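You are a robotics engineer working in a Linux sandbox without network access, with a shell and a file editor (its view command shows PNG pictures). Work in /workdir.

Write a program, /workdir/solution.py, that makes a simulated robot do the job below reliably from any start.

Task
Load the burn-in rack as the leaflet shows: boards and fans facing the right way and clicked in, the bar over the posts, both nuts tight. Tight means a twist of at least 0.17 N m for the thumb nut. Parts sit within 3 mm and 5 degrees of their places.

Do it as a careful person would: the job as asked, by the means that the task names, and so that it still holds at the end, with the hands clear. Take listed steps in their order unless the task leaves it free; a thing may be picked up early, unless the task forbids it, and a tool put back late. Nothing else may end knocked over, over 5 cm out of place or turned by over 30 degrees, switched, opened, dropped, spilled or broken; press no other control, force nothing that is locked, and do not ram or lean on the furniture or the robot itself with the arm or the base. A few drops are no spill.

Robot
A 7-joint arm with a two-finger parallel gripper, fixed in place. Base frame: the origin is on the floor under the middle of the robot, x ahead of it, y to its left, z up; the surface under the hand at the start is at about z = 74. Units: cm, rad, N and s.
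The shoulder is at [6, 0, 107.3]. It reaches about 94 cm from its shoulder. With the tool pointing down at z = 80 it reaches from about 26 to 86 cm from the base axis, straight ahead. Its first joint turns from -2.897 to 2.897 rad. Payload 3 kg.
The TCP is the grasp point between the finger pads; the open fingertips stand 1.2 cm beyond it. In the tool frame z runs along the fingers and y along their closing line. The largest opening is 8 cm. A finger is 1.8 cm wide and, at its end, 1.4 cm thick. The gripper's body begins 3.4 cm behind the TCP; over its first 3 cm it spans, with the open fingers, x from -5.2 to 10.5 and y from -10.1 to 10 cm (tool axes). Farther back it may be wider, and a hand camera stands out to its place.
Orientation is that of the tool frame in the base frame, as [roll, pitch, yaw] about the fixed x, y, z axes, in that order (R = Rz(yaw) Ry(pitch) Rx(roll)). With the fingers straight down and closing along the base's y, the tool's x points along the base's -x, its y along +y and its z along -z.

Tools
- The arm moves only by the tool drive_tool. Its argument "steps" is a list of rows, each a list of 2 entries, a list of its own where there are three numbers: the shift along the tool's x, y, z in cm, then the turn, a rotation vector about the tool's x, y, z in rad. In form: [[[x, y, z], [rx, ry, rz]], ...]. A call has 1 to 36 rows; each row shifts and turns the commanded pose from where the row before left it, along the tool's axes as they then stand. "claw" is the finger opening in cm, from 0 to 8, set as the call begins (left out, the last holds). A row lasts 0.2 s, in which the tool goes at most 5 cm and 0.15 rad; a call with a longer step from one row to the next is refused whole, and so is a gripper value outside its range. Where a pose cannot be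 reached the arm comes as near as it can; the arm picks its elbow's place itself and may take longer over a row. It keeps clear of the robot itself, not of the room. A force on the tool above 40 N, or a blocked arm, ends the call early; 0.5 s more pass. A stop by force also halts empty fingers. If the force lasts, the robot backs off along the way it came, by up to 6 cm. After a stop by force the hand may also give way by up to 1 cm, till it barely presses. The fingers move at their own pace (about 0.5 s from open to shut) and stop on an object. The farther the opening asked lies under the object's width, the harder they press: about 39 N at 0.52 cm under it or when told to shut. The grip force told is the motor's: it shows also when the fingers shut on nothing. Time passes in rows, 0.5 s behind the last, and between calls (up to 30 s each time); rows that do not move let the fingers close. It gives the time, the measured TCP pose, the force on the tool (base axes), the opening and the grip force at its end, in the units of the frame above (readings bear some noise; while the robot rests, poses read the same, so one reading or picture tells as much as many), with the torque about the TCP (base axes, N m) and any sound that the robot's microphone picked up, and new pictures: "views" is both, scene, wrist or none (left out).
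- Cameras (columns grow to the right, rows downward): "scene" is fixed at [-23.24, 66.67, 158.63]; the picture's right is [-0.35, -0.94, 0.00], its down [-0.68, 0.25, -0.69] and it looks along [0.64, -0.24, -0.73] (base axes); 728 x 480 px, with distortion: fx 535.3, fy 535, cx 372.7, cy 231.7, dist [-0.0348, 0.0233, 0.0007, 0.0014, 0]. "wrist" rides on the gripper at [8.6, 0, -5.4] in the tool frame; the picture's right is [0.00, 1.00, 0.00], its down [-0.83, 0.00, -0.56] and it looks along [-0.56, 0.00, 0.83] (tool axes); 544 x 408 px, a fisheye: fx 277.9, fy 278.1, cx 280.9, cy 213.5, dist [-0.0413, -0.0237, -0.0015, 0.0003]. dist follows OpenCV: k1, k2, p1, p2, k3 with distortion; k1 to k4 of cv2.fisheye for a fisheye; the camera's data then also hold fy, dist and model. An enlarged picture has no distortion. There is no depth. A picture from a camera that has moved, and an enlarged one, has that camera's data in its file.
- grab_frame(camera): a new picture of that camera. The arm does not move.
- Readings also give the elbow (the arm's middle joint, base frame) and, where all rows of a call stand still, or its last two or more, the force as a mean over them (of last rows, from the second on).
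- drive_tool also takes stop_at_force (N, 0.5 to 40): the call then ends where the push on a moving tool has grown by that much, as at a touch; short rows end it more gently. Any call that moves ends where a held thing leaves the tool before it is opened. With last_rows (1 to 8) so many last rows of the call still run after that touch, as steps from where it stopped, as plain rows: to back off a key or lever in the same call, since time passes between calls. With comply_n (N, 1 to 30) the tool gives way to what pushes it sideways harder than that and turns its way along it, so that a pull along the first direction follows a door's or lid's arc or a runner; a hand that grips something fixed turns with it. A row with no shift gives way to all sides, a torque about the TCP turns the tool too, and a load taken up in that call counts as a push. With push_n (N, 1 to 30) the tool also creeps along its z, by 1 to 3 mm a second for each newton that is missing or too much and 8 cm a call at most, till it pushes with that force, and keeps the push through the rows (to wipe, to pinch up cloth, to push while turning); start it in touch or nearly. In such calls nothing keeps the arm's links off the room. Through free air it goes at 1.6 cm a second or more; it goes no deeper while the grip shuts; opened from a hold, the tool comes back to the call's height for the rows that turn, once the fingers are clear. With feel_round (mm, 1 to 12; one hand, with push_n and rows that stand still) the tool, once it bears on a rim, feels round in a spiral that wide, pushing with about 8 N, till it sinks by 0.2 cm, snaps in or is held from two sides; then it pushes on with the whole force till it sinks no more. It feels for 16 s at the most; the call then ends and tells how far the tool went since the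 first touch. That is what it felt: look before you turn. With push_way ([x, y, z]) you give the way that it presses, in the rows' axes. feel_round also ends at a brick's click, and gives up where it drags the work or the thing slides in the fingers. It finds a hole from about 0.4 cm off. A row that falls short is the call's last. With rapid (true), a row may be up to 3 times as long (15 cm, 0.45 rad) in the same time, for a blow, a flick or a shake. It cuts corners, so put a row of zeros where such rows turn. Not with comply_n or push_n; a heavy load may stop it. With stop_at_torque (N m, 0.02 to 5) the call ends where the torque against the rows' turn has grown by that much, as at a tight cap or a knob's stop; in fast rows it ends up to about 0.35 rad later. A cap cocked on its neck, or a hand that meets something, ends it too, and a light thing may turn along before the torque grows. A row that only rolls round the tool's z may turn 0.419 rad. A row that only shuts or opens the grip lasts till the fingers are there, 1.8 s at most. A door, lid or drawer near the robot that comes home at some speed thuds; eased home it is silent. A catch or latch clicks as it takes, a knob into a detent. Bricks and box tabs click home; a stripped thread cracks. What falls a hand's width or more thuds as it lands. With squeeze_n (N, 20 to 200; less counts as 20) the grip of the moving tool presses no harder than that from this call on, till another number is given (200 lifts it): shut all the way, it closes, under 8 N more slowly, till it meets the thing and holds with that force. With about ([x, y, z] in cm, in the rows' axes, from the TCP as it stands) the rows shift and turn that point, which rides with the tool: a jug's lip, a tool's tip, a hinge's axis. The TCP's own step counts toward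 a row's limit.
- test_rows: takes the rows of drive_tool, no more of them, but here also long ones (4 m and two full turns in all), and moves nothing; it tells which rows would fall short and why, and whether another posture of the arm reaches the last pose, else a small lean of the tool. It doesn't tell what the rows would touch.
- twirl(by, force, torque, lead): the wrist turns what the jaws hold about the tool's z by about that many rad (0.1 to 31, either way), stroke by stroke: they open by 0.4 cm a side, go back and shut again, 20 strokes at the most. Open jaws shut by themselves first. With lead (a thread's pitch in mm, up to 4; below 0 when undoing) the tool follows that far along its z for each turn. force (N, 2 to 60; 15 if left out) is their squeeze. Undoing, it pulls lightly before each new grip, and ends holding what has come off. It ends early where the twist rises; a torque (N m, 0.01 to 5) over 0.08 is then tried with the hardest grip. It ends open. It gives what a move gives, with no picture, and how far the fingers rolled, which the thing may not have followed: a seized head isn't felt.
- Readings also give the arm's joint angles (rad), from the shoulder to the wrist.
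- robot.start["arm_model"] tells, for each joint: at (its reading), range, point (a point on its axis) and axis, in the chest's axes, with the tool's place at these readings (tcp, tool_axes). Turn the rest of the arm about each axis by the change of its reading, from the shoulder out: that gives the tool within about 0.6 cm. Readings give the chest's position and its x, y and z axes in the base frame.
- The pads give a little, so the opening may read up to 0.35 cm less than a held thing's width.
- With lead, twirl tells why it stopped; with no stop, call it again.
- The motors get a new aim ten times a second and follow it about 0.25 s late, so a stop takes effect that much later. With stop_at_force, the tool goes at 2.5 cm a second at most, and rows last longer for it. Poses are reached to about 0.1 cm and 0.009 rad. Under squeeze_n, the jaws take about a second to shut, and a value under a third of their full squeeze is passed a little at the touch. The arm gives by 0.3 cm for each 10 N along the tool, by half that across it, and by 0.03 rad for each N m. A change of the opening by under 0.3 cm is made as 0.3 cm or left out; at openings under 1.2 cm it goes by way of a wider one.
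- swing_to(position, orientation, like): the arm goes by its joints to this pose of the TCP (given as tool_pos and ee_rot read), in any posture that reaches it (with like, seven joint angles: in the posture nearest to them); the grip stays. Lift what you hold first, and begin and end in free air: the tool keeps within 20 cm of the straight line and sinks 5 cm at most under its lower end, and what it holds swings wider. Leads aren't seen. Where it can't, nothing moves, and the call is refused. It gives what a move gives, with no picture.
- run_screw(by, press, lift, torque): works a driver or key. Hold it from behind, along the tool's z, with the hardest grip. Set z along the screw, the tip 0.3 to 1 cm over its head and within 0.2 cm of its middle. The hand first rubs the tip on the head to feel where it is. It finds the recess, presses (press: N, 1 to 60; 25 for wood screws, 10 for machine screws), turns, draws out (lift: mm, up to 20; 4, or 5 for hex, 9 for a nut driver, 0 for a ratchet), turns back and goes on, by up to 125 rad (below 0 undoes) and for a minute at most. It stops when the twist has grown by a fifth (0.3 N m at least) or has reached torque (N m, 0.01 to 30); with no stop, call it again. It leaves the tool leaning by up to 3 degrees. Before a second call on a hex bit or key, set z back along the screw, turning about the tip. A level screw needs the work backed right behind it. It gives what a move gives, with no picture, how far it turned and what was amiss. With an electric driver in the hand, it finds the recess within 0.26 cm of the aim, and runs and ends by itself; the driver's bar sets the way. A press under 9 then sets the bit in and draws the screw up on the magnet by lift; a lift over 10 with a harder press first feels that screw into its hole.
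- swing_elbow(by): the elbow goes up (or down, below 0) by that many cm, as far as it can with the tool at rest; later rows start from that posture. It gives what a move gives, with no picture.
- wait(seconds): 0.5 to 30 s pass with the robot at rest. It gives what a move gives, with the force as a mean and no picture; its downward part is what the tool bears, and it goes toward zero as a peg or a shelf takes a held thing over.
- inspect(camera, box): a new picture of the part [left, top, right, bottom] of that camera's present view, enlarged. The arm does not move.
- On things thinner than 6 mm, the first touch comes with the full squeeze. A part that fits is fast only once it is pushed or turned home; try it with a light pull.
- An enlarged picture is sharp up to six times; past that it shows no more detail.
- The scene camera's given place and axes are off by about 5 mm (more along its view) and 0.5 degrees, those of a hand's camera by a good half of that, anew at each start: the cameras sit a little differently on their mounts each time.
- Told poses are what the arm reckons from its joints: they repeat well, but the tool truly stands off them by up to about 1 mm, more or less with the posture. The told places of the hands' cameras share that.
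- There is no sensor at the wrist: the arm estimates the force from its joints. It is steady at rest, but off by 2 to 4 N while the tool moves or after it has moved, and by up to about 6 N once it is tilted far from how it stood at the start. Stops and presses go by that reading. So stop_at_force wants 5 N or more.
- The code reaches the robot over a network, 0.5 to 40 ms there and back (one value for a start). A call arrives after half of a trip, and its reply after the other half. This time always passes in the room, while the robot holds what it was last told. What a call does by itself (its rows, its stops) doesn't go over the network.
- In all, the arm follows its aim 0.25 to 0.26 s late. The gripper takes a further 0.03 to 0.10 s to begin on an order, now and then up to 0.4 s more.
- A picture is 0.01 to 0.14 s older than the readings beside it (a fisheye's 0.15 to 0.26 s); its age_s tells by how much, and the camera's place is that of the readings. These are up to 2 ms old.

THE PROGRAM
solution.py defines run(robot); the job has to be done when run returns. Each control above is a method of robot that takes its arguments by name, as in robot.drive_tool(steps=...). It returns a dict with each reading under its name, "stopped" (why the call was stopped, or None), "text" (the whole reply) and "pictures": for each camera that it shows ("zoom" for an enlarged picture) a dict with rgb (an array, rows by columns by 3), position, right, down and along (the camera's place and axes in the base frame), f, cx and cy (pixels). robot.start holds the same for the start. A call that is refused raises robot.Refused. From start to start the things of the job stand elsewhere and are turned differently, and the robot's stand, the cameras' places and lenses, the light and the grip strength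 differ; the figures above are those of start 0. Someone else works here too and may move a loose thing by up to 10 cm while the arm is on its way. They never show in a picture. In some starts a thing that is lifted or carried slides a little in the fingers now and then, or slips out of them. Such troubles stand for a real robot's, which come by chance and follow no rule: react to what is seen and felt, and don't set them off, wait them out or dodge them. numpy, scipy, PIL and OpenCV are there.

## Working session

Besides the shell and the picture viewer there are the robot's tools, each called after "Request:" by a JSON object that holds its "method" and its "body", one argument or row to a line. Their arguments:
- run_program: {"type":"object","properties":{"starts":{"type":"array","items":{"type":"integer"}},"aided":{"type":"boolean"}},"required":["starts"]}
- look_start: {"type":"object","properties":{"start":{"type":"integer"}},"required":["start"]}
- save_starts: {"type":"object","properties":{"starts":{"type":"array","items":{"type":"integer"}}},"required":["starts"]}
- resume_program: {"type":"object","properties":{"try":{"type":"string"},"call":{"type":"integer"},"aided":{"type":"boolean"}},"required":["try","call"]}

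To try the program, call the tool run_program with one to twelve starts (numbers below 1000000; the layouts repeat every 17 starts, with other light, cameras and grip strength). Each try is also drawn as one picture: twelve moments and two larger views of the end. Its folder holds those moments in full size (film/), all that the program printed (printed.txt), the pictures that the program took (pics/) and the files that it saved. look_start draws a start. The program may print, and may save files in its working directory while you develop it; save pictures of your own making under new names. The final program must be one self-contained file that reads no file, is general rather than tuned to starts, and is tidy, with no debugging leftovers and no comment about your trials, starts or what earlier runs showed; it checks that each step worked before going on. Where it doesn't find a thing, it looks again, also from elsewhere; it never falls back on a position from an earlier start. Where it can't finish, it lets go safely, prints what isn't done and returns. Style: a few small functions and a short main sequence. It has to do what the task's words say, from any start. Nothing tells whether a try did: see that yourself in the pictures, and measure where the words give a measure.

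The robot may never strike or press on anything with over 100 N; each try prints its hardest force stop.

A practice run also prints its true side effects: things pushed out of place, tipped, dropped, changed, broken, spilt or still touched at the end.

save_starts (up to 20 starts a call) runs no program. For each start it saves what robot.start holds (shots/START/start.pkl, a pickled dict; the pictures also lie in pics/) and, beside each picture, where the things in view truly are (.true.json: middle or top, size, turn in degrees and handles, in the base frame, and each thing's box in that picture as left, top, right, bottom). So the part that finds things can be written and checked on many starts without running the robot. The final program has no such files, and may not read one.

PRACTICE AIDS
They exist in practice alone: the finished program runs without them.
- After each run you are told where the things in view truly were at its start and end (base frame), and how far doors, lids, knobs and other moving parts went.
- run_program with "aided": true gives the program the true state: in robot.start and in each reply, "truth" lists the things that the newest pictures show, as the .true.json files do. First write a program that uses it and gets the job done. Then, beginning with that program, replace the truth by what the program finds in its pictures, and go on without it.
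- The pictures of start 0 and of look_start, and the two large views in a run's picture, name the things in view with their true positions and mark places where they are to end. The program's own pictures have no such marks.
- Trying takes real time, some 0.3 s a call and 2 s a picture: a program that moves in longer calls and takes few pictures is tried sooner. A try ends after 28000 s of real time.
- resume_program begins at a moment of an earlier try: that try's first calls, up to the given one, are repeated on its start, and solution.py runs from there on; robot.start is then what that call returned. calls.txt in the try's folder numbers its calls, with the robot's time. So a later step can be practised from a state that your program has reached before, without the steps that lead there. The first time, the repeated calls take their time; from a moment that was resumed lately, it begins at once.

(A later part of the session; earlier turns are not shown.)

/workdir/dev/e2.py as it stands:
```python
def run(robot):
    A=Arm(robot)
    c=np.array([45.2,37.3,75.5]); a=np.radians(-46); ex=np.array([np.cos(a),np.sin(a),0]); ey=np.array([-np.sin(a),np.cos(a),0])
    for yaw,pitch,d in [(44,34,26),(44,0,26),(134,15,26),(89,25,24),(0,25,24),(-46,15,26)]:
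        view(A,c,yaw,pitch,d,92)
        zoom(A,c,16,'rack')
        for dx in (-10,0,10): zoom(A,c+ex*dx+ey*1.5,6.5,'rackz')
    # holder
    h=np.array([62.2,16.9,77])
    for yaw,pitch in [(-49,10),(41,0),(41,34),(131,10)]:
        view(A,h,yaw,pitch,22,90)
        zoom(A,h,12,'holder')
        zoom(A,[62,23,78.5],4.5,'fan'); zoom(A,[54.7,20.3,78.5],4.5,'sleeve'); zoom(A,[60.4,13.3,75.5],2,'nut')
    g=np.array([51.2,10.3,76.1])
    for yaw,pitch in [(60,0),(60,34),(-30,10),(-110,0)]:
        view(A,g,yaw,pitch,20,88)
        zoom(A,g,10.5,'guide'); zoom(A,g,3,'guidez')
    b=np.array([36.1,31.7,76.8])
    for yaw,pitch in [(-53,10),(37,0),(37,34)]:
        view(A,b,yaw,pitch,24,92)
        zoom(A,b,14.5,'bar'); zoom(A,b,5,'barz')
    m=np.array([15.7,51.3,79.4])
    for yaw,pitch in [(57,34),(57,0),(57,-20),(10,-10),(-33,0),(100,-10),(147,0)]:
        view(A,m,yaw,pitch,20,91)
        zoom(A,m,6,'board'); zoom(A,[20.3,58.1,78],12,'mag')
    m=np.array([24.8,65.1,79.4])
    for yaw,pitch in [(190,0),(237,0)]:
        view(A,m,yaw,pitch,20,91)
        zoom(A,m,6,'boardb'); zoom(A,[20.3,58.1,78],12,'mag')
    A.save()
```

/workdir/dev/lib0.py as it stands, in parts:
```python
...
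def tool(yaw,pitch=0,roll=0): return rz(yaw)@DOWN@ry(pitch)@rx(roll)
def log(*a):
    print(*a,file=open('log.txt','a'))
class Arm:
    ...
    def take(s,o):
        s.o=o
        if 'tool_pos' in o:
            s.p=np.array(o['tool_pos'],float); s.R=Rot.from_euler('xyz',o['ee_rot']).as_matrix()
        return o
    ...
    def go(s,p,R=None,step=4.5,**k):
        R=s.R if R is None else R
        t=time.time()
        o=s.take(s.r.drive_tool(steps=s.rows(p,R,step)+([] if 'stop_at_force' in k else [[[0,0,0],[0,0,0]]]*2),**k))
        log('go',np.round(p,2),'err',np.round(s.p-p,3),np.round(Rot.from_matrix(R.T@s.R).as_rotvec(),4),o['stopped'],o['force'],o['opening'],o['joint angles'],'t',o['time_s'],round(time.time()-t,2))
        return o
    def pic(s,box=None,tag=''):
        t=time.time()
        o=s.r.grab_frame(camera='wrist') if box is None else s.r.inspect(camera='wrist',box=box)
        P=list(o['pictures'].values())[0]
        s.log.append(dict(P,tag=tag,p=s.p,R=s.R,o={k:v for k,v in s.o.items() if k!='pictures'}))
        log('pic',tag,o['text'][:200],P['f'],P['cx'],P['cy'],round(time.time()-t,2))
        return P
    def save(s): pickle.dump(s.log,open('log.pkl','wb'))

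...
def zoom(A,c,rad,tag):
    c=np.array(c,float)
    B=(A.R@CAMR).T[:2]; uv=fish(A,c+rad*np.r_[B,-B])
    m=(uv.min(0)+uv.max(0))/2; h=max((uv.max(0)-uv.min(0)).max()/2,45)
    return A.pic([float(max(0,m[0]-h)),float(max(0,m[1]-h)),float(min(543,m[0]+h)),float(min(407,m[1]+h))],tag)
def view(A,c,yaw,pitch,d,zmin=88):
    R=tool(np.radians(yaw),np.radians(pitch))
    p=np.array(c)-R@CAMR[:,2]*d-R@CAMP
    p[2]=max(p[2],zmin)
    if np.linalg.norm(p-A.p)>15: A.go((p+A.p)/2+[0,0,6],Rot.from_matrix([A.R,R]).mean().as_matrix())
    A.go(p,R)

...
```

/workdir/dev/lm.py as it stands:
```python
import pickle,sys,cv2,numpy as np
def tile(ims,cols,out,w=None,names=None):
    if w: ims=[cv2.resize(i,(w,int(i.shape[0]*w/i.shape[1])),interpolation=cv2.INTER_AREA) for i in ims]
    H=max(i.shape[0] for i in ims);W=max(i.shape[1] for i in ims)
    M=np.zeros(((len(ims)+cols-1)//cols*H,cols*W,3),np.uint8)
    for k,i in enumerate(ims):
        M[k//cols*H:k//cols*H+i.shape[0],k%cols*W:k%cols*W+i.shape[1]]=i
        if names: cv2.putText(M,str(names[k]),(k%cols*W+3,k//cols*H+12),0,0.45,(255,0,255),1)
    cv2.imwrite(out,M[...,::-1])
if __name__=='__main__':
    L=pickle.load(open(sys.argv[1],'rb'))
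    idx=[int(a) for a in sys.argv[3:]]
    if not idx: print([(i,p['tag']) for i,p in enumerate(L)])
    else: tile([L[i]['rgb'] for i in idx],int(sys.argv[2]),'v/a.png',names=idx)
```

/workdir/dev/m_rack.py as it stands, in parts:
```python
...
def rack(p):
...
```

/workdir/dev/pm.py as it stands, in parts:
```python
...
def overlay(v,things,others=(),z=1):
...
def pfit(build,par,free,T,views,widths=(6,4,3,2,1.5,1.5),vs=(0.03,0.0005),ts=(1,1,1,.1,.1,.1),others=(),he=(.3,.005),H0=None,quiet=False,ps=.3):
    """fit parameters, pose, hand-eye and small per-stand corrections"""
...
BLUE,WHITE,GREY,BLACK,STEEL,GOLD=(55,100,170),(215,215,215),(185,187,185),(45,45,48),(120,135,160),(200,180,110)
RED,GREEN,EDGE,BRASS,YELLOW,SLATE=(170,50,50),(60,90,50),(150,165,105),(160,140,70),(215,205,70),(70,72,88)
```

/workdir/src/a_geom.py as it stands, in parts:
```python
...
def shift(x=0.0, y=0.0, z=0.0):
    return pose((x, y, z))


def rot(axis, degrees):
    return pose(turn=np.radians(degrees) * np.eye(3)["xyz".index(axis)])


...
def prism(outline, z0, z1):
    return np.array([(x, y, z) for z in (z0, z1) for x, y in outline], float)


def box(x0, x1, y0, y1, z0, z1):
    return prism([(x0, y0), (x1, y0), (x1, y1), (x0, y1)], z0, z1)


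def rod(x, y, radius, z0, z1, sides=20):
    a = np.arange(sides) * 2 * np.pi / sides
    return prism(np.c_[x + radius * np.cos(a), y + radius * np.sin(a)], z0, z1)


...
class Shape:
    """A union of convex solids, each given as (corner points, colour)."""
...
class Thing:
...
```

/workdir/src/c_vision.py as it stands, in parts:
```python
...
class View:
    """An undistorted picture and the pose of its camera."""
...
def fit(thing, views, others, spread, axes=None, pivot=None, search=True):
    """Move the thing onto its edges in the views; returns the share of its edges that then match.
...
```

View /workdir/v/a.png

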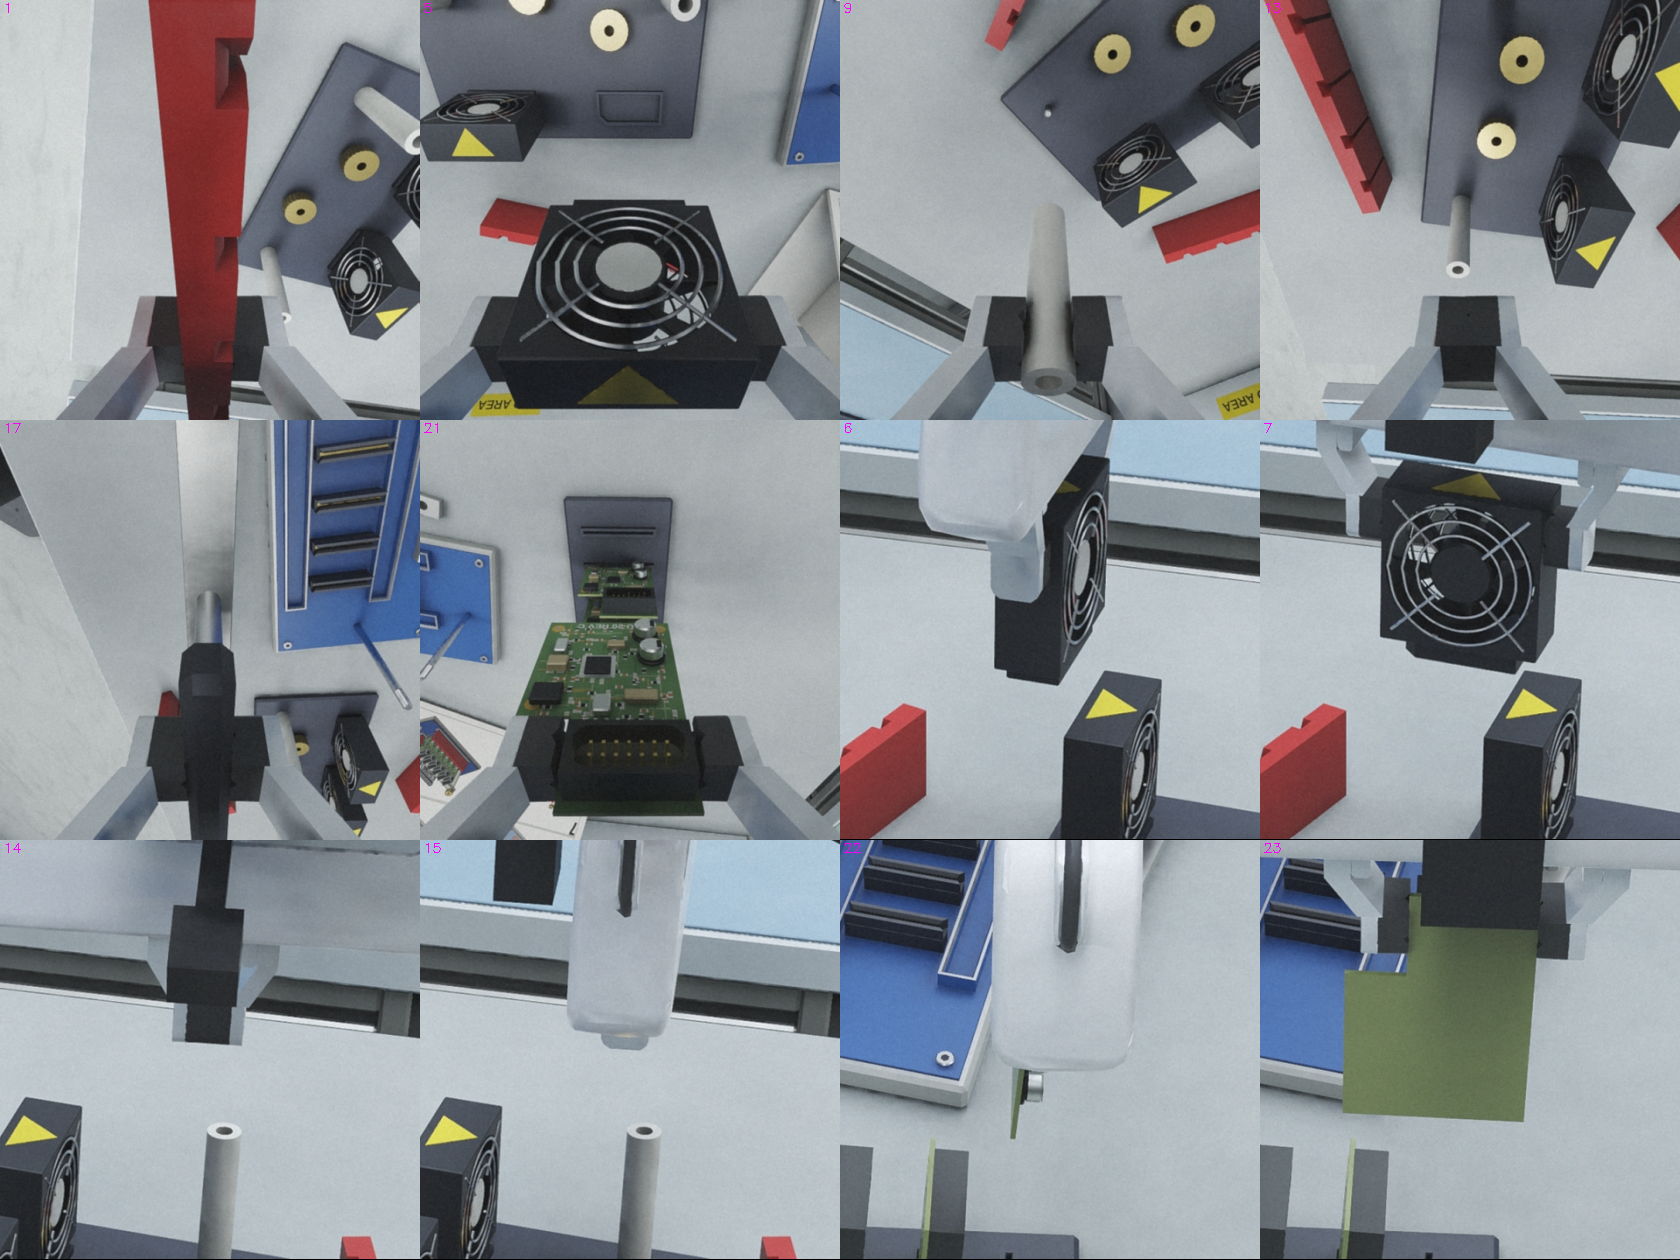

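```bash
cd /workdir && cat > dev/m_parts.py <<'E'
exec(open('/workdir/dev/pm.py').read())
_,_,H=pickle.load(open('dev/rack.pkl','rb'))
L=pickle.load(open('runs/005_start2/log.pkl','rb')); L2=pickle.load(open('runs/007_start2/log.pkl','rb'))
def guide(p):
    g=type('o',(),p); S=[(box(-g.l,g.l,-g.w,g.d,0,g.h),RED)]
    for i in range(7):
        c0,c1=(i-3.5)*3,(i-2.5)*3
        S+=[(np.array([(x,y,z) for y in (g.d,g.w) for z,e in ((0,g.s),(g.h-g.f,g.s),(g.h,g.t)) for x in (c0+e if i else -g.l,c1-e if i<6 else g.l)]),RED)]
    return S
def board(p):
    g=type('o',(),p); t=g.t
    S=[(box(-t,t,-g.w,g.w,0,g.sh-.01),GREEN),(box(-t,t,-g.w,g.ty,g.sh-.01,g.h-.01),GREEN),(box(-t,t,-g.w,g.ty,g.h-.01,g.h),EDGE),(box(-t,t,g.ty,g.w,g.sh-.01,g.sh),EDGE)]
    S+=[(box(t,g.cx,g.c0,g.c1,g.cz0,g.cz1),BLACK)]
    return S
def fan(p):
    g=type('o',(),p)
    S=[(box(-g.a,g.a,-g.b,g.b,g.z0,g.h),BLACK),(prism([(-g.fa,-g.fb),(g.fa,-g.fb),(g.fa,g.fb-.5),(g.fa-.5,g.fb),(-g.fa,g.fb)],0,g.z0),BLACK),(prism([(0,g.t0),(g.tw,g.t1),(-g.tw,g.t1)],g.h,g.h+.01),YELLOW)]
    S+=[(rod(0,0,g.r,g.b,g.b+.01)[:,[0,2,1]]*(1,-1,1)+(0,0,g.rz),GREY)]
    return S
def sleeve(p):
    g=type('o',(),p); return [(rod(0,0,g.r,0,g.h),WHITE),(rod(0,0,g.ri,g.h,g.h+.003),(110,110,110))]
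def nut(p):
    g=type('o',(),p); return [(rod(0,0,g.r,g.z0,g.h),BRASS),(rod(0,0,g.ri,g.h,g.h+.003),(40,35,20)),(rod(0,0,g.rc,0,g.z0),BRASS)]
def bar(p):
    g=type('o',(),p); S=[(box(-g.l,g.l,-g.w,g.w,0,g.t),(200,200,200))]
    for s in (-1,1): S+=[(rod(s*g.hx,0,g.hr,g.t,g.t+.003),(70,70,70)),(rod(s*g.px,0,g.pr,g.t,g.z0),GREY)]
    c=g.c; S+=[(np.vstack([box(-g.a,g.a,-g.b+c,g.b-c,g.z0+c,g.z1-c),box(-g.a+c,g.a-c,-g.b,g.b,g.z0+c,g.z1-c),box(-g.a+c,g.a-c,-g.b+c,g.b-c,g.z0,g.z1)]),BLACK)]
    return S
def plate(p):
    g=type('o',(),p); c=g.c
    return [(np.vstack([box(-g.a,g.a,-g.b+c,g.b-c,0,g.h-c),box(-g.a+c,g.a-c,-g.b,g.b,0,g.h-c),box(-g.a+c,g.a-c,-g.b+c,g.b-c,0,g.h)]),SLATE)]
def do(build,P,T,tags,fixed='',ts=(.3,.3,.001,.001,.001,.05),show=(0,1),extra=(),sp=None):
    V=[View(p,H) for p in L if p['tag'] in tags]+[View(L2[i],H) for i in extra]
    th=Thing('x',Shape(build(P)),T); print(build.__name__,fit(th,V,[],sp or [.15,.15,.01,.01,.01,1]))
    P,T,th=pfit(build,P,[k for k in P if k not in fixed.split()],th.T,V,widths=(6,5,4,3,3,2,2),ts=ts,H0=H,he=(1e-3,1e-5),ps=.15)
    ims.extend(overlay(V[i],[th]) for i in show); return th
ims=[]
if __name__=='__main__':
    do(guide,dict(l=9.5,w=.6,h=4.2,d=.15,s=.12,f=.6,t=.42),shift(51.2,10.3,74)@rot('z',150),('guide','guidez'),show=(6,7))
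    do(board,dict(t=.08,w=2.9,sh=6.6,ty=1.1,h=9.2,cx=1.25,c0=-2.75,c1=.95,cz0=7,cz1=8.9),shift(15.7,51.3,74.8)@rot('z',-123)@shift(-.9)@rot('y',4),('board',),'h',ts=(.5,.3,.2,.01,.03,.03),show=(2,4),sp=[.3,.2,.1,.1,1,1])
    do(fan,dict(a=3,b=1.25,z0=.75,h=6.75,fa=2.2,fb=1,t0=-1,t1=.85,tw=1.35,r=1.1,rz=3.75),shift(62,23,74.8)@rot('z',-49),('fan','holder'),'fa fb',show=(3,))
    do(sleeve,dict(r=.7,h=6.9,ri=.35),shift(54.7,20.3,74.8),('sleeve','holder'),show=(3,))
    do(nut,dict(r=1.2,h=1.5,ri=.3,z0=.5,rc=.7),shift(60.4,13.3,74.8),('nut',),'rc',show=(0,))
    do(bar,dict(l=13.8,w=.8,t=.8,hx=12.5,hr=.4,px=2.8,pr=.4,z0=4.2,z1=5.6,a=4,b=.65,c=.3),shift(36.1,31.7,74)@rot('z',-53),('bar','barz'),show=(1,2))
    do(plate,dict(a=10,b=6.5,h=.8,c=.2),shift(62.2,16.9,74)@rot('z',-49),('holder',),show=())
    do(plate,dict(a=4.5,b=10.5,h=.8,c=.2),shift(20.5,58.6,74)@rot('z',-33),('mag',),show=())
    tile(ims,3,'v/a.png',w=460)
E
time python3 dev/m_parts.py | sed 's/ he \[.*view/ view/'
```

```text
guide 0.43027560674619497
inliers 0.63 l=9.469(24) w=0.585(3) h=4.161(12) d=-0.147(8) s=0.107(9) f=0.536(78) t=0.346(15)
pose [51.278 10.322 74.008] [  0.01    0.029 150.025] view shifts [0.029 0.04  0.004] [0.015 0.008 0.012]
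board 0.2802460697197539
inliers 0.67 t=0.094(2) w=2.891(7) sh=6.525(21) ty=1.038(15) cx=1.275(7) c0=-2.698(12) c1=0.795(11) cz0=7.207(14) cz1=8.904(9)
pose [16.369 52.097 74.788] [   0.033    3.587 -123.535] view shifts [0.102 0.086 0.018] [0.024 0.032 0.008]
fan 0.3999361634216406
inliers 0.64 a=3.004(5) b=1.225(3) z0=0.397(46) h=6.658(17) t0=-1.031(10) t1=0.823(6) tw=1.343(8) r=1.019(6) rz=3.768(19)
pose [62.038 23.052 74.794] [ -0.008   0.021 -49.032] view shifts [0.086 0.036 0.04 ] [0.013 0.027 0.009]
sleeve 0.42316258351893093
inliers 0.87 r=0.716(4) h=6.770(28) ri=0.352(3)
pose [54.716 20.293 74.797] [-0.016  0.021 -1.057] view shifts [0.049 0.054 0.011] [0.017 0.012 0.006]
nut 0.3945086705202312
inliers 0.83 r=1.230(4) h=1.456(41) ri=0.326(3) z0=0.490(48)
pose [60.417 13.267 74.801] [-0.002  0.003 -1.015] view shifts [0.046 0.043 0.008] [0.015 0.017 0.003]
bar 0.4848894903022102
inliers 0.73 l=13.698(99) w=0.740(11) t=0.708(31) hx=12.496(31) hr=0.368(18) px=2.915(12) pr=0.308(11) z0=4.033(29) z1=5.613(27) a=4.170(26) b=0.591(3) c=0.288(5)
pose [36.195 31.721 73.997] [ -0.034  -0.026 -52.602] view shifts [0.042 0.032 0.007] [0.013 0.008 0.013]
plate 0.43525335643135554
inliers 0.45 a=10.007(75) b=6.465(70) h=0.512(87) c=-0.021(66)
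pose [62.276 16.853 73.995] [ -0.005  -0.009 -49.072] view shifts [0.018 0.007 0.011] [0.003 0.008 0.007]
plate 0.5122828040742959
inliers 0.52 a=4.299(49) b=10.272(49) h=0.478(57) c=-0.162(48)
pose [20.621 58.569 74.006] [ -0.002  -0.001 -33.486] view shifts [0.019 0.042 0.019] [0.016 0.01  0.008]
real	0m4.701s
user	0m7.706s
sys	0m0.340s
```

View /workdir/v/a.png

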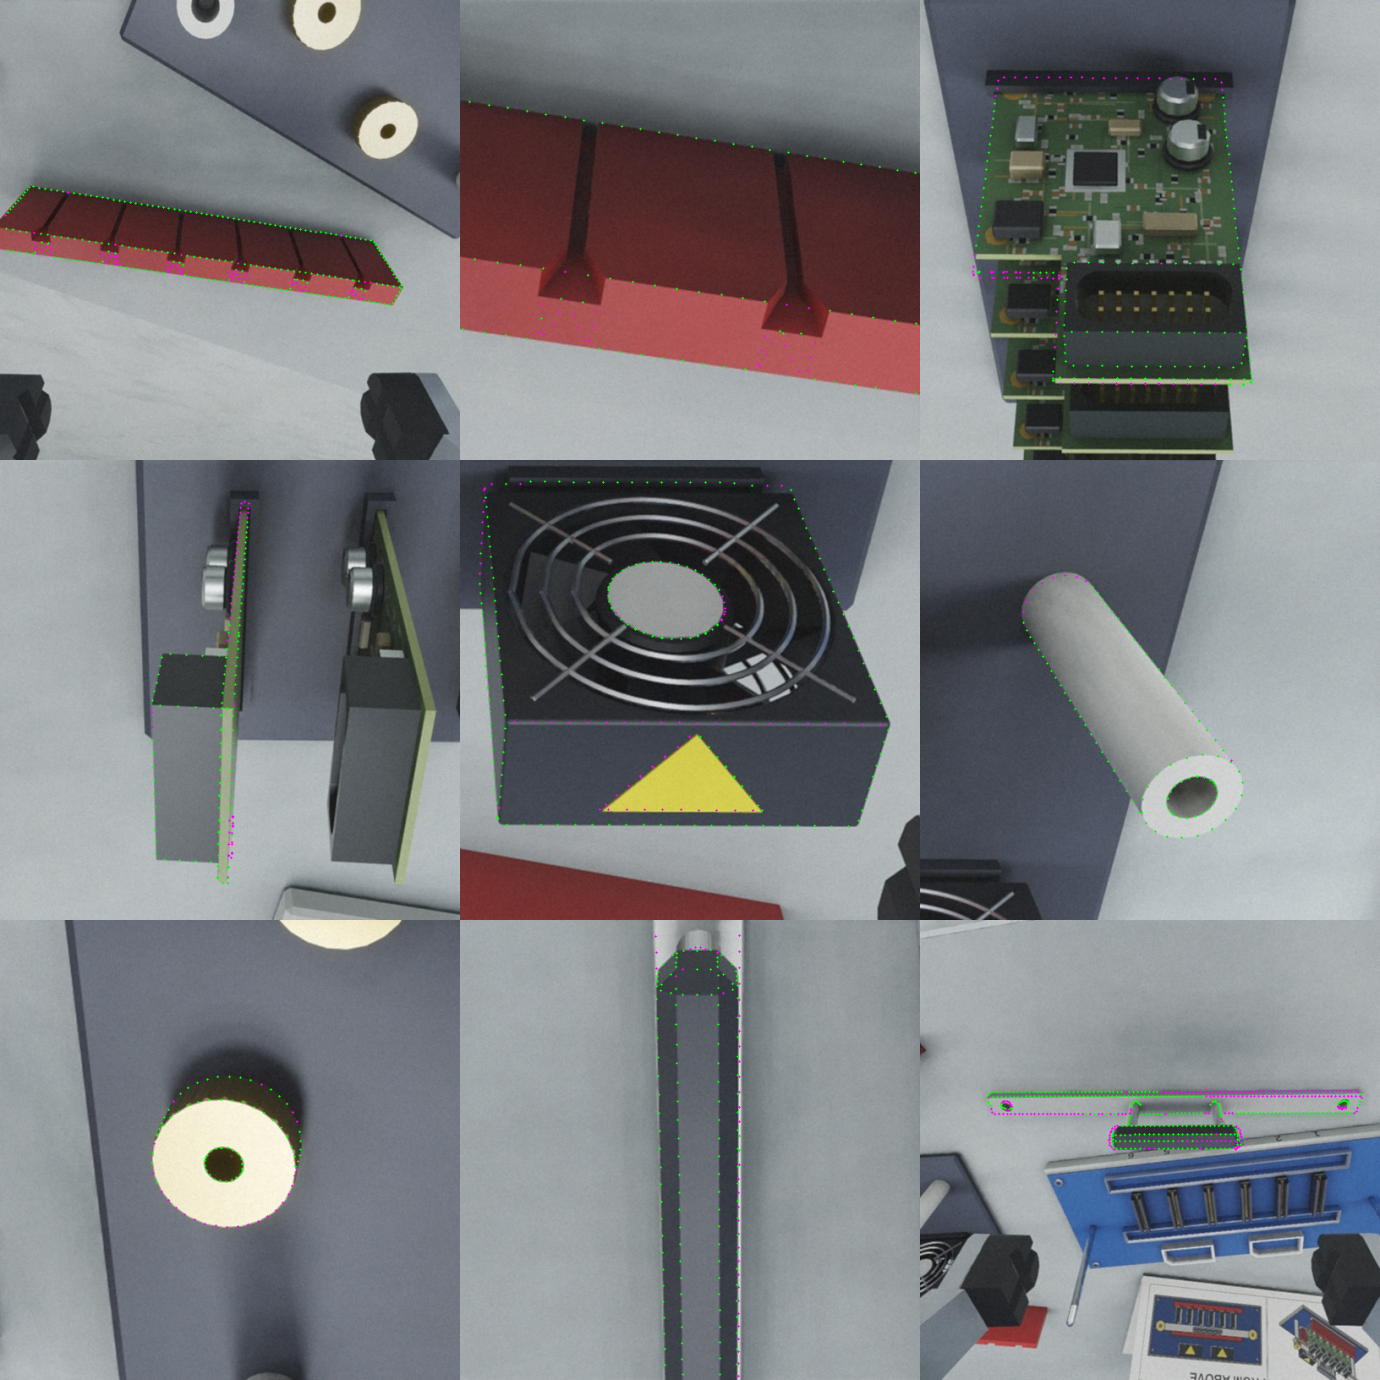

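```bash
cd /workdir && python3 - <<'E'
s=open('dev/e2.py').read()
a=s.index("    c=np.array([45.2"); b=s.index("    # holder")
s=s[:a]+s[b:]
s=s.replace("    A.save()","""    for yaw,pitch in [(25,0),(25,-20),(60,-10),(-10,-10)]:
        view(A,[52,58,85],yaw,pitch,40,104)
        A.pic([60,30,500,400],'leaf')
    A.save()""").replace("for yaw,pitch in [(190,0),(237,0)]:","for yaw,pitch in [(147,0),(190,0),(237,0),(150,20),(100,20)]:").replace("zoom(A,b,14.5,'bar');","zoom(A,b,14.5,'bar'); [zoom(A,b+s*np.array([7.5,-10,0])-[0,0,2],3,'barz') for s in (1,-1)];")
open('dev/e2.py','w').write(s)
E
cat dev/lib0.py dev/e2.py > solution.py
```

```text
(no output)
```

Request:
{"method": "run_program", "body": {
  "starts": [2]
}}

```text
start 2: the program ran to its end; ended at 76 s after 98 calls; force stops 0; side effects: none; picture: runs/008_start2/film.png
truly, at the start (base frame, cm): card guide middle [73.4, 28.2, 76.1], turned 116.0 degrees; spacer sleeve middle [54.7, 20.3, 78.2], turned -49.0 degrees; card guide middle [51.2, 10.3, 76.1], turned 150.0 degrees; spacer sleeve middle [64.5, 9.0, 78.2], turned -49.0 degrees; hold-down bar middle [36.1, 31.7, 76.8], turned -53.0 degrees; burn-in board middle [15.7, 51.3, 79.4], turned -123.0 degrees; burn-in board middle [17.6, 54.0, 79.4], turned -123.0 degrees; burn-in board middle [19.4, 56.8, 79.4], turned -123.0 degrees; burn-in board middle [21.2, 59.5, 79.4], turned -123.0 degrees; burn-in board middle [23.0, 62.3, 79.4], turned -123.0 degrees; burn-in board middle [24.8, 65.1, 79.4], turned -123.0 degrees; cooling fan middle [62.0, 23.0, 78.2], turned -49.0 degrees; thumb nut middle [58.7, 18.4, 75.5], turned 150.0 degrees; cooling fan middle [68.3, 15.8, 78.2], turned -49.0 degrees; thumb nut middle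 [60.4, 13.3, 75.5], turned 7.0 degrees; fittings holder middle [62.2, 16.9, 75.1], turned -49.0 degrees
truly, at the end (base frame, cm): card guide middle [73.4, 28.2, 76.1], turned 116.0 degrees; spacer sleeve middle [54.7, 20.3, 78.2], turned -49.0 degrees; card guide middle [51.2, 10.3, 76.1], turned 150.0 degrees; spacer sleeve middle [64.5, 9.0, 78.2], turned -49.0 degrees; hold-down bar middle [36.1, 31.7, 76.8], turned -53.0 degrees; burn-in board middle [15.7, 51.3, 79.4], turned -123.0 degrees; burn-in board middle [17.6, 54.0, 79.4], turned -123.0 degrees; burn-in board middle [19.4, 56.8, 79.4], turned -123.0 degrees; burn-in board middle [21.2, 59.5, 79.4], turned -123.0 degrees; burn-in board middle [23.0, 62.3, 79.4], turned -123.0 degrees; burn-in board middle [24.8, 65.1, 79.4], turned -123.0 degrees; cooling fan middle [62.0, 23.0, 78.2], turned -49.0 degrees; thumb nut middle [58.7, 18.4, 75.5], turned 150.0 degrees; cooling fan middle [68.3, 15.8, 78.2], turned -49.0 degrees; thumb nut middle [60.4, 13.3, 75.5], turned 7.0 degrees; leaflet middle [55.6, 65.0, 87.3], turned -65.0 degrees
```

```bash
cd /workdir && sed -i 's/005_start2/008_start2/; s/shift(51.2,10.3,74)@rot(.z.,150)/shift(51.2,10.3,74)@rot("z",-30)/; s/sh=6.6/sh=6.2/; s/show=(1,2))/show=(4,5))/' dev/m_parts.py && sed -i 's/dict(a=10,b=6.5,h=.8,c=.2)/dict(a=10,b=6.5,h=.8,c=.15)/' dev/m_parts.py && python3 dev/m_parts.py | sed 's/ he \[.*view/ view/'; cat shots/3/pics/000_scene.true.json | python3 -c "
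import json,sys
print([t for t in json.load(sys.stdin)['things'] if t['name']=='leaflet'])"; python3 - <<'E'
import pickle,sys,cv2
sys.path.insert(0,'dev')
from lm import tile
L=pickle.load(open('runs/008_start2/log.pkl','rb'))
a=cv2.imread('v/a.png')[...,::-1]
tile([a[:460,460:920],a[:460,920:],a[920:,460:920]]+[p['rgb'] for p in L if p['tag']=='leaf'][:2]+[[p['rgb'] for p in L if p['tag']=='mag'][4]],3,'v/a.png',w=440)
print([p['f'] for p in L if p['tag']=='leaf'])
E
```

```text
guide 0.7300039016777214
inliers 0.92 l=9.470(15) w=0.583(2) h=4.167(11) d=0.147(8) s=0.110(5) f=0.646(34) t=0.413(6)
pose [51.249 10.345 73.994] [ -0.019  -0.018 -29.771] view shifts [0.017 0.028 0.01 ] [0.012 0.007 0.005]
board 0.425
inliers 0.72 t=0.091(3) w=2.891(7) sh=6.016(14) ty=1.145(15) cx=1.267(8) c0=-2.696(12) c1=0.791(12) cz0=7.209(16) cz1=8.905(10)
pose [16.353 52.053 74.792] [   0.062    3.478 -123.543] view shifts [0.029 0.03  0.004] [0.008 0.009 0.002]
fan 0.4614884627884303
inliers 0.76 a=2.976(7) b=1.220(4) z0=0.463(56) h=6.730(31) t0=-1.026(13) t1=0.825(7) tw=1.339(10) r=1.009(7) rz=3.870(36)
pose [62.02  23.026 74.79 ] [ -0.      0.008 -49.024] view shifts [0.034 0.014 0.011] [0.006 0.01  0.003]
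sleeve 0.7879440258342304
inliers 0.97 r=0.708(5) h=6.858(24) ri=0.344(4)
pose [54.739 20.291 74.798] [-0.007  0.013  0.164] view shifts [0.017 0.02  0.009] [0.007 0.006 0.003]
nut 0.4694767441860465
inliers 0.85 r=1.226(4) h=1.549(41) ri=0.325(3) z0=0.598(47)
pose [60.394 13.298 74.801] [-0.003  0.003  0.196] view shifts [0.023 0.01  0.006] [0.004 0.008 0.001]
bar 0.5382262996941896
inliers 0.89 l=13.699(19) w=0.775(4) t=0.881(21) hx=12.447(14) hr=0.381(4) px=2.898(15) pr=0.307(13) z0=4.116(23) z1=5.673(20) a=3.971(8) b=0.585(4) c=0.281(6)
pose [36.2   31.701 73.992] [ -0.003  -0.027 -52.718] view shifts [0.032 0.037 0.004] [0.024 0.017 0.008]
plate 0.6274845784784099
inliers 0.72 a=9.773(52) b=6.272(50) h=0.411(67) c=-0.201(48)
pose [62.279 16.911 73.993] [ -0.012  -0.008 -49.145] view shifts [0.014 0.028 0.02 ] [0.009 0.006 0.003]
plate 0.5293727622331256
inliers 0.6 a=4.280(38) b=10.261(38) h=0.402(43) c=-0.189(38)
pose [20.653 58.587 74.006] [ -0.023  -0.006 -33.513] view shifts [0.057 0.053 0.021] [0.021 0.027 0.005]
[{'name': 'leaflet', 'centre': [46.9, 64.4, 87.3], 'size': [42.0, 19.3, 26.5], 'yaw': -28.0, 'tilt': 0, 'foot_top_z': [74.0, 100.5], 'box': [450, 32, 635, 256]}]
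[126.8, 126.8, 126.8, 126.8]
```

View /workdir/v/a.png

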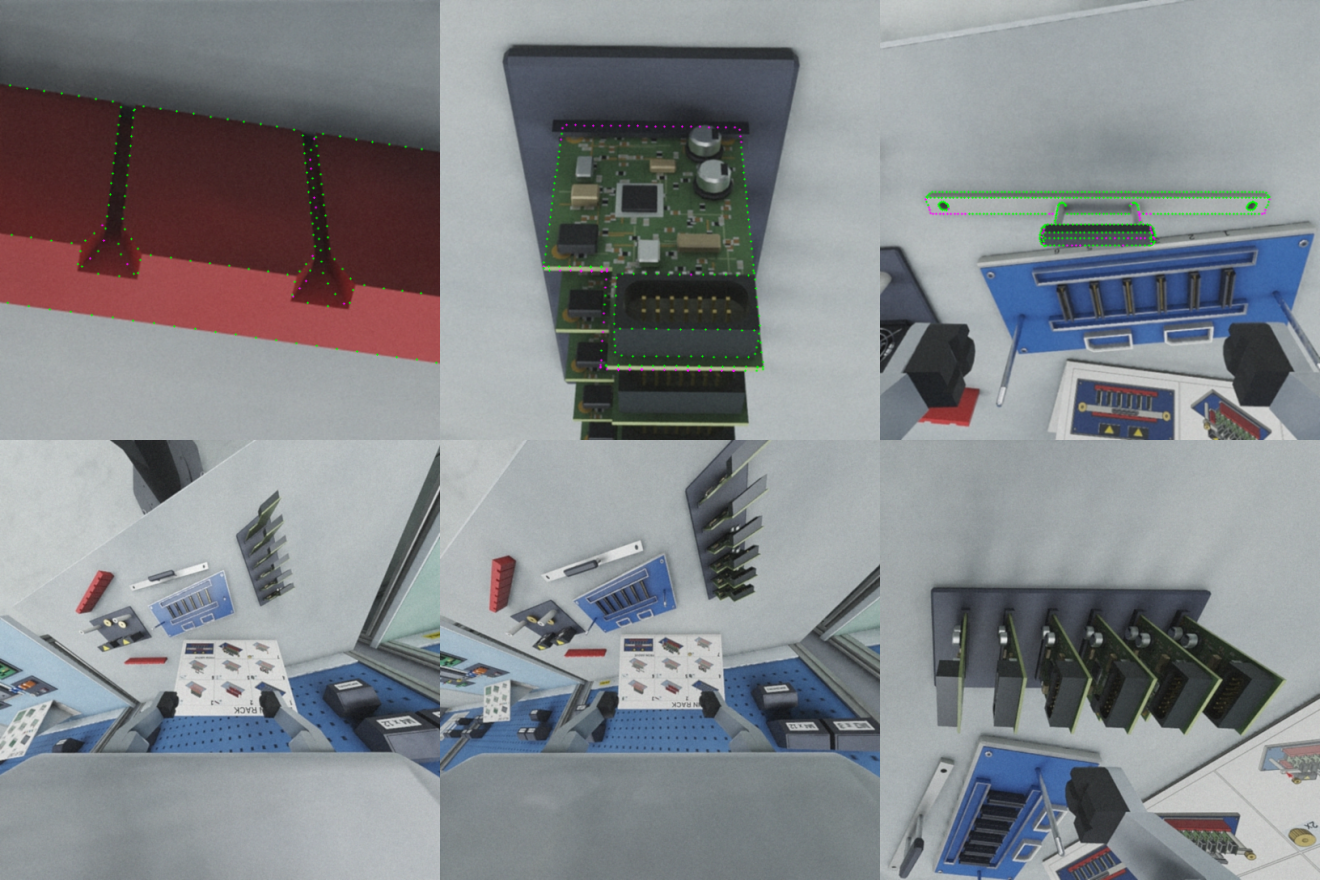

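```bash
cd /workdir && cat > dev/e5.py <<'E'
def run(robot):
    A=Arm(robot); Z=[[0,0,0],[0,0,0]]
    def st(tag,o):
        A.take(o); log('T',tag,np.round((A.p-p)@R,2),np.round(Rot.from_matrix(R.T@A.R).as_rotvec()*1000),o['force'],o['time_s'],o['stopped'])
    R=tool(np.radians(45)); p=np.array([40,16,84.])
    A.go(p+[0,0,15],R); st('go',A.go(p,R,claw=0))
    st('zero',robot.drive_tool(steps=[Z])); st('wait',robot.wait(seconds=2))
    for ax in (0,1):
        for s in (.04,.04,.04,.04,-.04,-.04,-.04,-.04,-.04,-.04):
            d=[0,0,0]; d[ax]=s; st(f'ax{ax} {s}',robot.drive_tool(steps=[[d,[0,0,0]]]))
    for s in (.003,.003,.003,-.003,-.003,-.003,-.003): st(f'rz {s}',robot.drive_tool(steps=[[[0,0,0],[0,0,s]]]))
    for i in range(4): st('fix',A.go(p,R))
    for i in range(3): st('down',robot.drive_tool(steps=[[[0,0,.5],[0,0,0]]]*4))
    o=robot.drive_tool(steps=[[[0,0,.2],[0,0,0]]]*25,stop_at_force=6); st('touch',o); log('T',o['text'].replace('\n',' | '))
    st('zero',robot.drive_tool(steps=[Z]*2))
    for i in range(3): st('press',robot.drive_tool(steps=[[[0,0,.2],[0,0,0]]]))
    st('up',robot.drive_tool(steps=[[[0,0,-2],[0,0,0]]]))
    o=robot.drive_tool(steps=[[[0,0,.1],[0,0,0]]]*30,stop_at_force=5); st('touch',o)
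    o=robot.drive_tool(steps=[Z]*5,push_n=15); st('push',o); log('T',o['text'].replace('\n',' | '))
    st('up',robot.drive_tool(steps=[[[0,0,-3],[0,0,0]]]))
    o=robot.test_rows(steps=[[[-60,0,0],[0,0,0]]]); log('T',o)
E
cat dev/lib0.py dev/e5.py > solution.py
```

```text
(no output)
```

Request:
{"method": "run_program", "body": {
  "starts": [2]
}}

```text
start 2: the program ran to its end; ended at 48 s after 48 calls; force stops 1, the hardest at 40 N; side effects: none; picture: runs/009_start2/film.png
truly, at the start (base frame, cm): card guide middle [73.4, 28.2, 76.1], turned 116.0 degrees; spacer sleeve middle [54.7, 20.3, 78.2], turned -49.0 degrees; card guide middle [51.2, 10.3, 76.1], turned 150.0 degrees; spacer sleeve middle [64.5, 9.0, 78.2], turned -49.0 degrees; hold-down bar middle [36.1, 31.7, 76.8], turned -53.0 degrees; burn-in board middle [15.7, 51.3, 79.4], turned -123.0 degrees; burn-in board middle [17.6, 54.0, 79.4], turned -123.0 degrees; burn-in board middle [19.4, 56.8, 79.4], turned -123.0 degrees; burn-in board middle [21.2, 59.5, 79.4], turned -123.0 degrees; burn-in board middle [23.0, 62.3, 79.4], turned -123.0 degrees; burn-in board middle [24.8, 65.1, 79.4], turned -123.0 degrees; cooling fan middle [62.0, 23.0, 78.2], turned -49.0 degrees; thumb nut middle [58.7, 18.4, 75.5], turned 150.0 degrees; cooling fan middle [68.3, 15.8, 78.2], turned -49.0 degrees; thumb nut middle [60.4, 13.3, 75.5], turned 7.0 degrees; fittings holder middle [62.2, 16.9, 75.1], turned -49.0 degrees
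truly, at the end (base frame, cm): card guide middle [73.4, 28.2, 76.1], turned 116.0 degrees; spacer sleeve middle [54.7, 20.3, 78.2], turned -49.0 degrees; card guide middle [51.2, 10.3, 76.1], turned 150.0 degrees; spacer sleeve middle [64.5, 9.0, 78.2], turned -49.0 degrees; hold-down bar middle [36.1, 31.7, 76.8], turned -53.0 degrees; burn-in board middle [15.7, 51.3, 79.4], turned -123.0 degrees; burn-in board middle [17.6, 54.0, 79.4], turned -123.0 degrees; burn-in board middle [19.4, 56.8, 79.4], turned -123.0 degrees; burn-in board middle [21.2, 59.5, 79.4], turned -123.0 degrees; burn-in board middle [23.0, 62.3, 79.4], turned -123.0 degrees; burn-in board middle [24.8, 65.1, 79.4], turned -123.0 degrees; cooling fan middle [62.0, 23.0, 78.2], turned -49.0 degrees; thumb nut middle [58.7, 18.4, 75.5], turned 150.0 degrees; cooling fan middle [68.3, 15.8, 78.2], turned -49.0 degrees; thumb nut middle [60.4, 13.3, 75.5], turned 7.0 degrees; fittings holder middle [62.2, 16.9, 75.1], turned -49.0 degrees
```

```bash
cd /workdir && d=$(ls -d runs/*|tail -1); grep '^T' $d/log.txt | cut -c3-700 | sed 's/  */ /g'
```

```text
go [-0.13 -0. -0.08] [ 0. -2. -2.] [-0.1, 0.3, 1.3] 3.9 None
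zero [-0.13 0.01 -0.08] [ 1. -2. -3.] [-0.3, 0.3, 1.2] 4.6 None
wait [-0.13 0.01 -0.08] [ 1. -2. -3.] [-0.2, 0.3, 1.3] 7.1 None
ax0 0.04 [-0.13 0.01 -0.08] [ 1. -2. -3.] [-0.3, 0.4, 1.4] 7.8 None
ax0 0.04 [-0.04 -0.03 -0.09] [ 1. -2. -3.] [0.4, 0.3, 1.6] 8.5 None
ax0 0.04 [-0.04 -0.03 -0.09] [ 1. -2. -3.] [0.3, 0.1, 1.5] 9.2 None
ax0 0.04 [ 0.06 -0.04 -0.07] [ 1. -2. -3.] [0.4, 1.3, 1.9] 9.9 None
ax0 -0.04 [ 0.06 -0.04 -0.07] [ 1. -2. -3.] [0.5, 1.2, 2.0] 10.6 None
ax0 -0.04 [-0.06 -0.02 -0.08] [ 1. -2. -3.] [0.1, 0.5, 1.8] 11.3 None
ax0 -0.04 [-0.06 -0.03 -0.09] [ 1. -2. -3.] [0.4, 0.5, 1.7] 12.0 None
ax0 -0.04 [-0.11 -0.01 -0.1 ] [ 1. -2. -3.] [0.0, 0.1, 0.9] 12.8 None
ax0 -0.04 [-0.11 -0.01 -0.1 ] [ 1. -2. -3.] [0.1, 0.2, 0.7] 13.5 None
ax0 -0.04 [-0.11 -0.01 -0.1 ] [ 1. -2. -3.] [-0.2, 0.1, 0.8] 14.2 None
ax1 0.04 [-0.11 -0.01 -0.1 ] [ 1. -2. -3.] [-0.3, -0.1, 1.0] 14.9 None
ax1 0.04 [-0.11 -0.01 -0.1 ] [ 1. -2. -3.] [0.1, 0.2, 0.9] 15.6 None
ax1 0.04 [-0.22 0.12 -0.09] [ 1. -2. -3.] [-0.2, -0.5, 1.9] 16.3 None
ax1 0.04 [-0.21 0.11 -0.09] [ 1. -2. -3.] [-0.2, -0.4, 2.0] 17.0 None
ax1 -0.04 [-0.21 0.11 -0.09] [ 1. -2. -3.] [-0.3, -0.3, 1.8] 17.7 None
ax1 -0.04 [-0.21 0.11 -0.09] [ 1. -2. -3.] [-0.2, -0.3, 1.8] 18.4 None
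ax1 -0.04 [-0.23 0.01 -0.1 ] [ 1. -2. -3.] [-0.4, 0.5, 0.8] 19.1 None
ax1 -0.04 [-0.23 0.01 -0.1 ] [ 1. -2. -3.] [-0.7, 0.3, 0.8] 19.8 None
ax1 -0.04 [-0.16 -0.13 -0.1 ] [-1. -2. -2.] [-0.5, 0.9, 1.5] 20.5 None
ax1 -0.04 [-0.16 -0.12 -0.1 ] [-1. -2. -3.] [-0.7, 1.0, 1.6] 21.2 None
rz 0.003 [-0.16 -0.13 -0.1 ] [-1. -2. -3.] [-0.5, 1.0, 1.6] 22.0 None
rz 0.003 [-0.16 -0.13 -0.1 ] [-0. -2. 6.] [-0.4, 1.3, 1.6] 22.7 None
rz 0.003 [-0.16 -0.13 -0.1 ] [-0. -2. 6.] [-0.3, 1.3, 1.9] 23.4 None
rz -0.003 [-0.16 -0.13 -0.1 ] [-0. -2. 6.] [-0.3, 1.4, 1.7] 24.1 None
rz -0.003 [-0.16 -0.13 -0.1 ] [-0. -2. 6.] [-0.3, 1.4, 1.8] 24.8 None
rz -0.003 [-0.16 -0.13 -0.1 ] [-1. -2. -2.] [-0.8, 0.9, 1.9] 25.5 None
rz -0.003 [-0.16 -0.13 -0.1 ] [ 0. -2. -3.] [-0.6, 1.0, 2.0] 26.2 None
fix [-0.05 0.02 0.04] [ 0. -2. -3.] [0.7, 0.9, 2.2] 27.3 None
fix [ 0.02 -0.02 0.04] [ 0. -2. -3.] [0.3, 1.7, 1.2] 28.4 None
fix [ 0.01 -0.01 -0.01] [-1. -2. 5.] [0.0, -0.1, 0.6] 29.5 None
fix [ 0.01 0.01 -0.03] [ 2. 3. -0.] [0.0, 0.5, 0.8] 30.6 None
down [-0.01 0.01 1.95] [ 2. 3. -0.] [0.7, 0.0, 2.5] 31.9 None
down [0.01 0.02 3.99] [ 2. 3. -0.] [-0.2, 0.5, 2.2] 33.2 None
down [-0.01 0.01 6. ] [ 2. 3. -0.] [-0.8, 0.2, 2.4] 34.6 None
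touch [0.04 0.08 8.71] [-0. 5. -0.] [0.6, 0.7, 1.5] 38.4 stopped in row 17: the force on the tool changed by as much as was asked; the commanded pose now lies on the row's line, as far along as the tool got
time_s: 38.4 | tool_pos: [39.91, 16.03, 75.29] | ee_rot: [-3.142, -0.005, -2.356] | force: [0.6, 0.7, 1.5] | moment: [-0.19, 0.14, 0.11] | opening: 0.0 | gripper_force: 20.2 | joint angles: [0.552, 0.36, -0.047, 2.731, 0.265, 0.056, -0.543] | elbow: [22.21, 9.6, 133.99] | joints allow a turn about the tool's z of: [3.316, -4.189] | chest position: [0.04, 0.03, 107.31] | chest axes: [[1.0, 0.0, -0.0003], [0.0, 1.0, -0.0002], [0.0003, 0.0002, 1.0]] | stopped in row 17: the force on the tool changed by as much as was asked; the commanded pose now lies on the row's line, as far along as the tool got
zero [0.02 0.05 8.78] [ 2. 3. -0.] [1.4, 0.9, 1.9] 39.3 None
press [0.02 0.05 8.78] [-0. 2. -0.] [0.3, -0.2, 7.4] 40.0 None
press [0.02 0.05 8.78] [-0. 2. -0.] [-0.9, -1.0, 13.1] 40.7 None
press [0.02 0.05 8.78] [-0. 2. -0.] [-2.4, -2.0, 19.4] 41.4 None
up [0.08 0.03 7.41] [ 2. 3. -0.] [0.5, 0.7, 0.5] 42.1 None
touch [0.05 0.06 8.77] [-0. 3. -0.] [0.5, -0.5, 1.2] 45.7 stopped in row 16: the force on the tool passed its limit at 40 N (the readings are from after the stop); the commanded pose is now the measured one
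push [0.05 0.06 8.77] [-0. 2. -0.] [-2.3, -2.7, 15.7] 47.2 None
time_s: 47.2 | tool_pos: [39.92, 16.01, 75.23] | ee_rot: [-3.142, -0.002, -2.356] | force: [-2.3, -2.7, 15.7] | mean force: [-2.18, -2.74, 13.67] | moment: [-0.04, 0.14, 0.08] | opening: 0.0 | gripper_force: 0.1 | joint angles: [0.541, 0.365, -0.038, 2.731, 0.264, 0.051, -0.543] | elbow: [22.4, 9.49, 133.9] | joints allow a turn about the tool's z of: [3.316, -4.189] | chest position: [-0.01, 0.0, 107.31] | chest axes: [[1.0, 0.0, 0.0002], [0.0, 1.0, 0.0001], [-0.0002, -0.0001, 1.0]] | stops so far: 1, the hardest at 40 N
up [0.06 0.04 6.29] [ 2. 3. -0.] [0.3, -0.3, -0.6] 47.9 None
{'stopped': None, 'text': 'would fall short: row 1 (row 1: the arm is stretched; short by 16.2 cm and 0.0 rad; no clear posture reaches the last pose from here)', 'would fall short': 'row 1 (row 1: the arm is stretched; short by 16.2 cm and 0.0 rad; no clear posture reaches the last pose from here)', 'pictures': {}}
```

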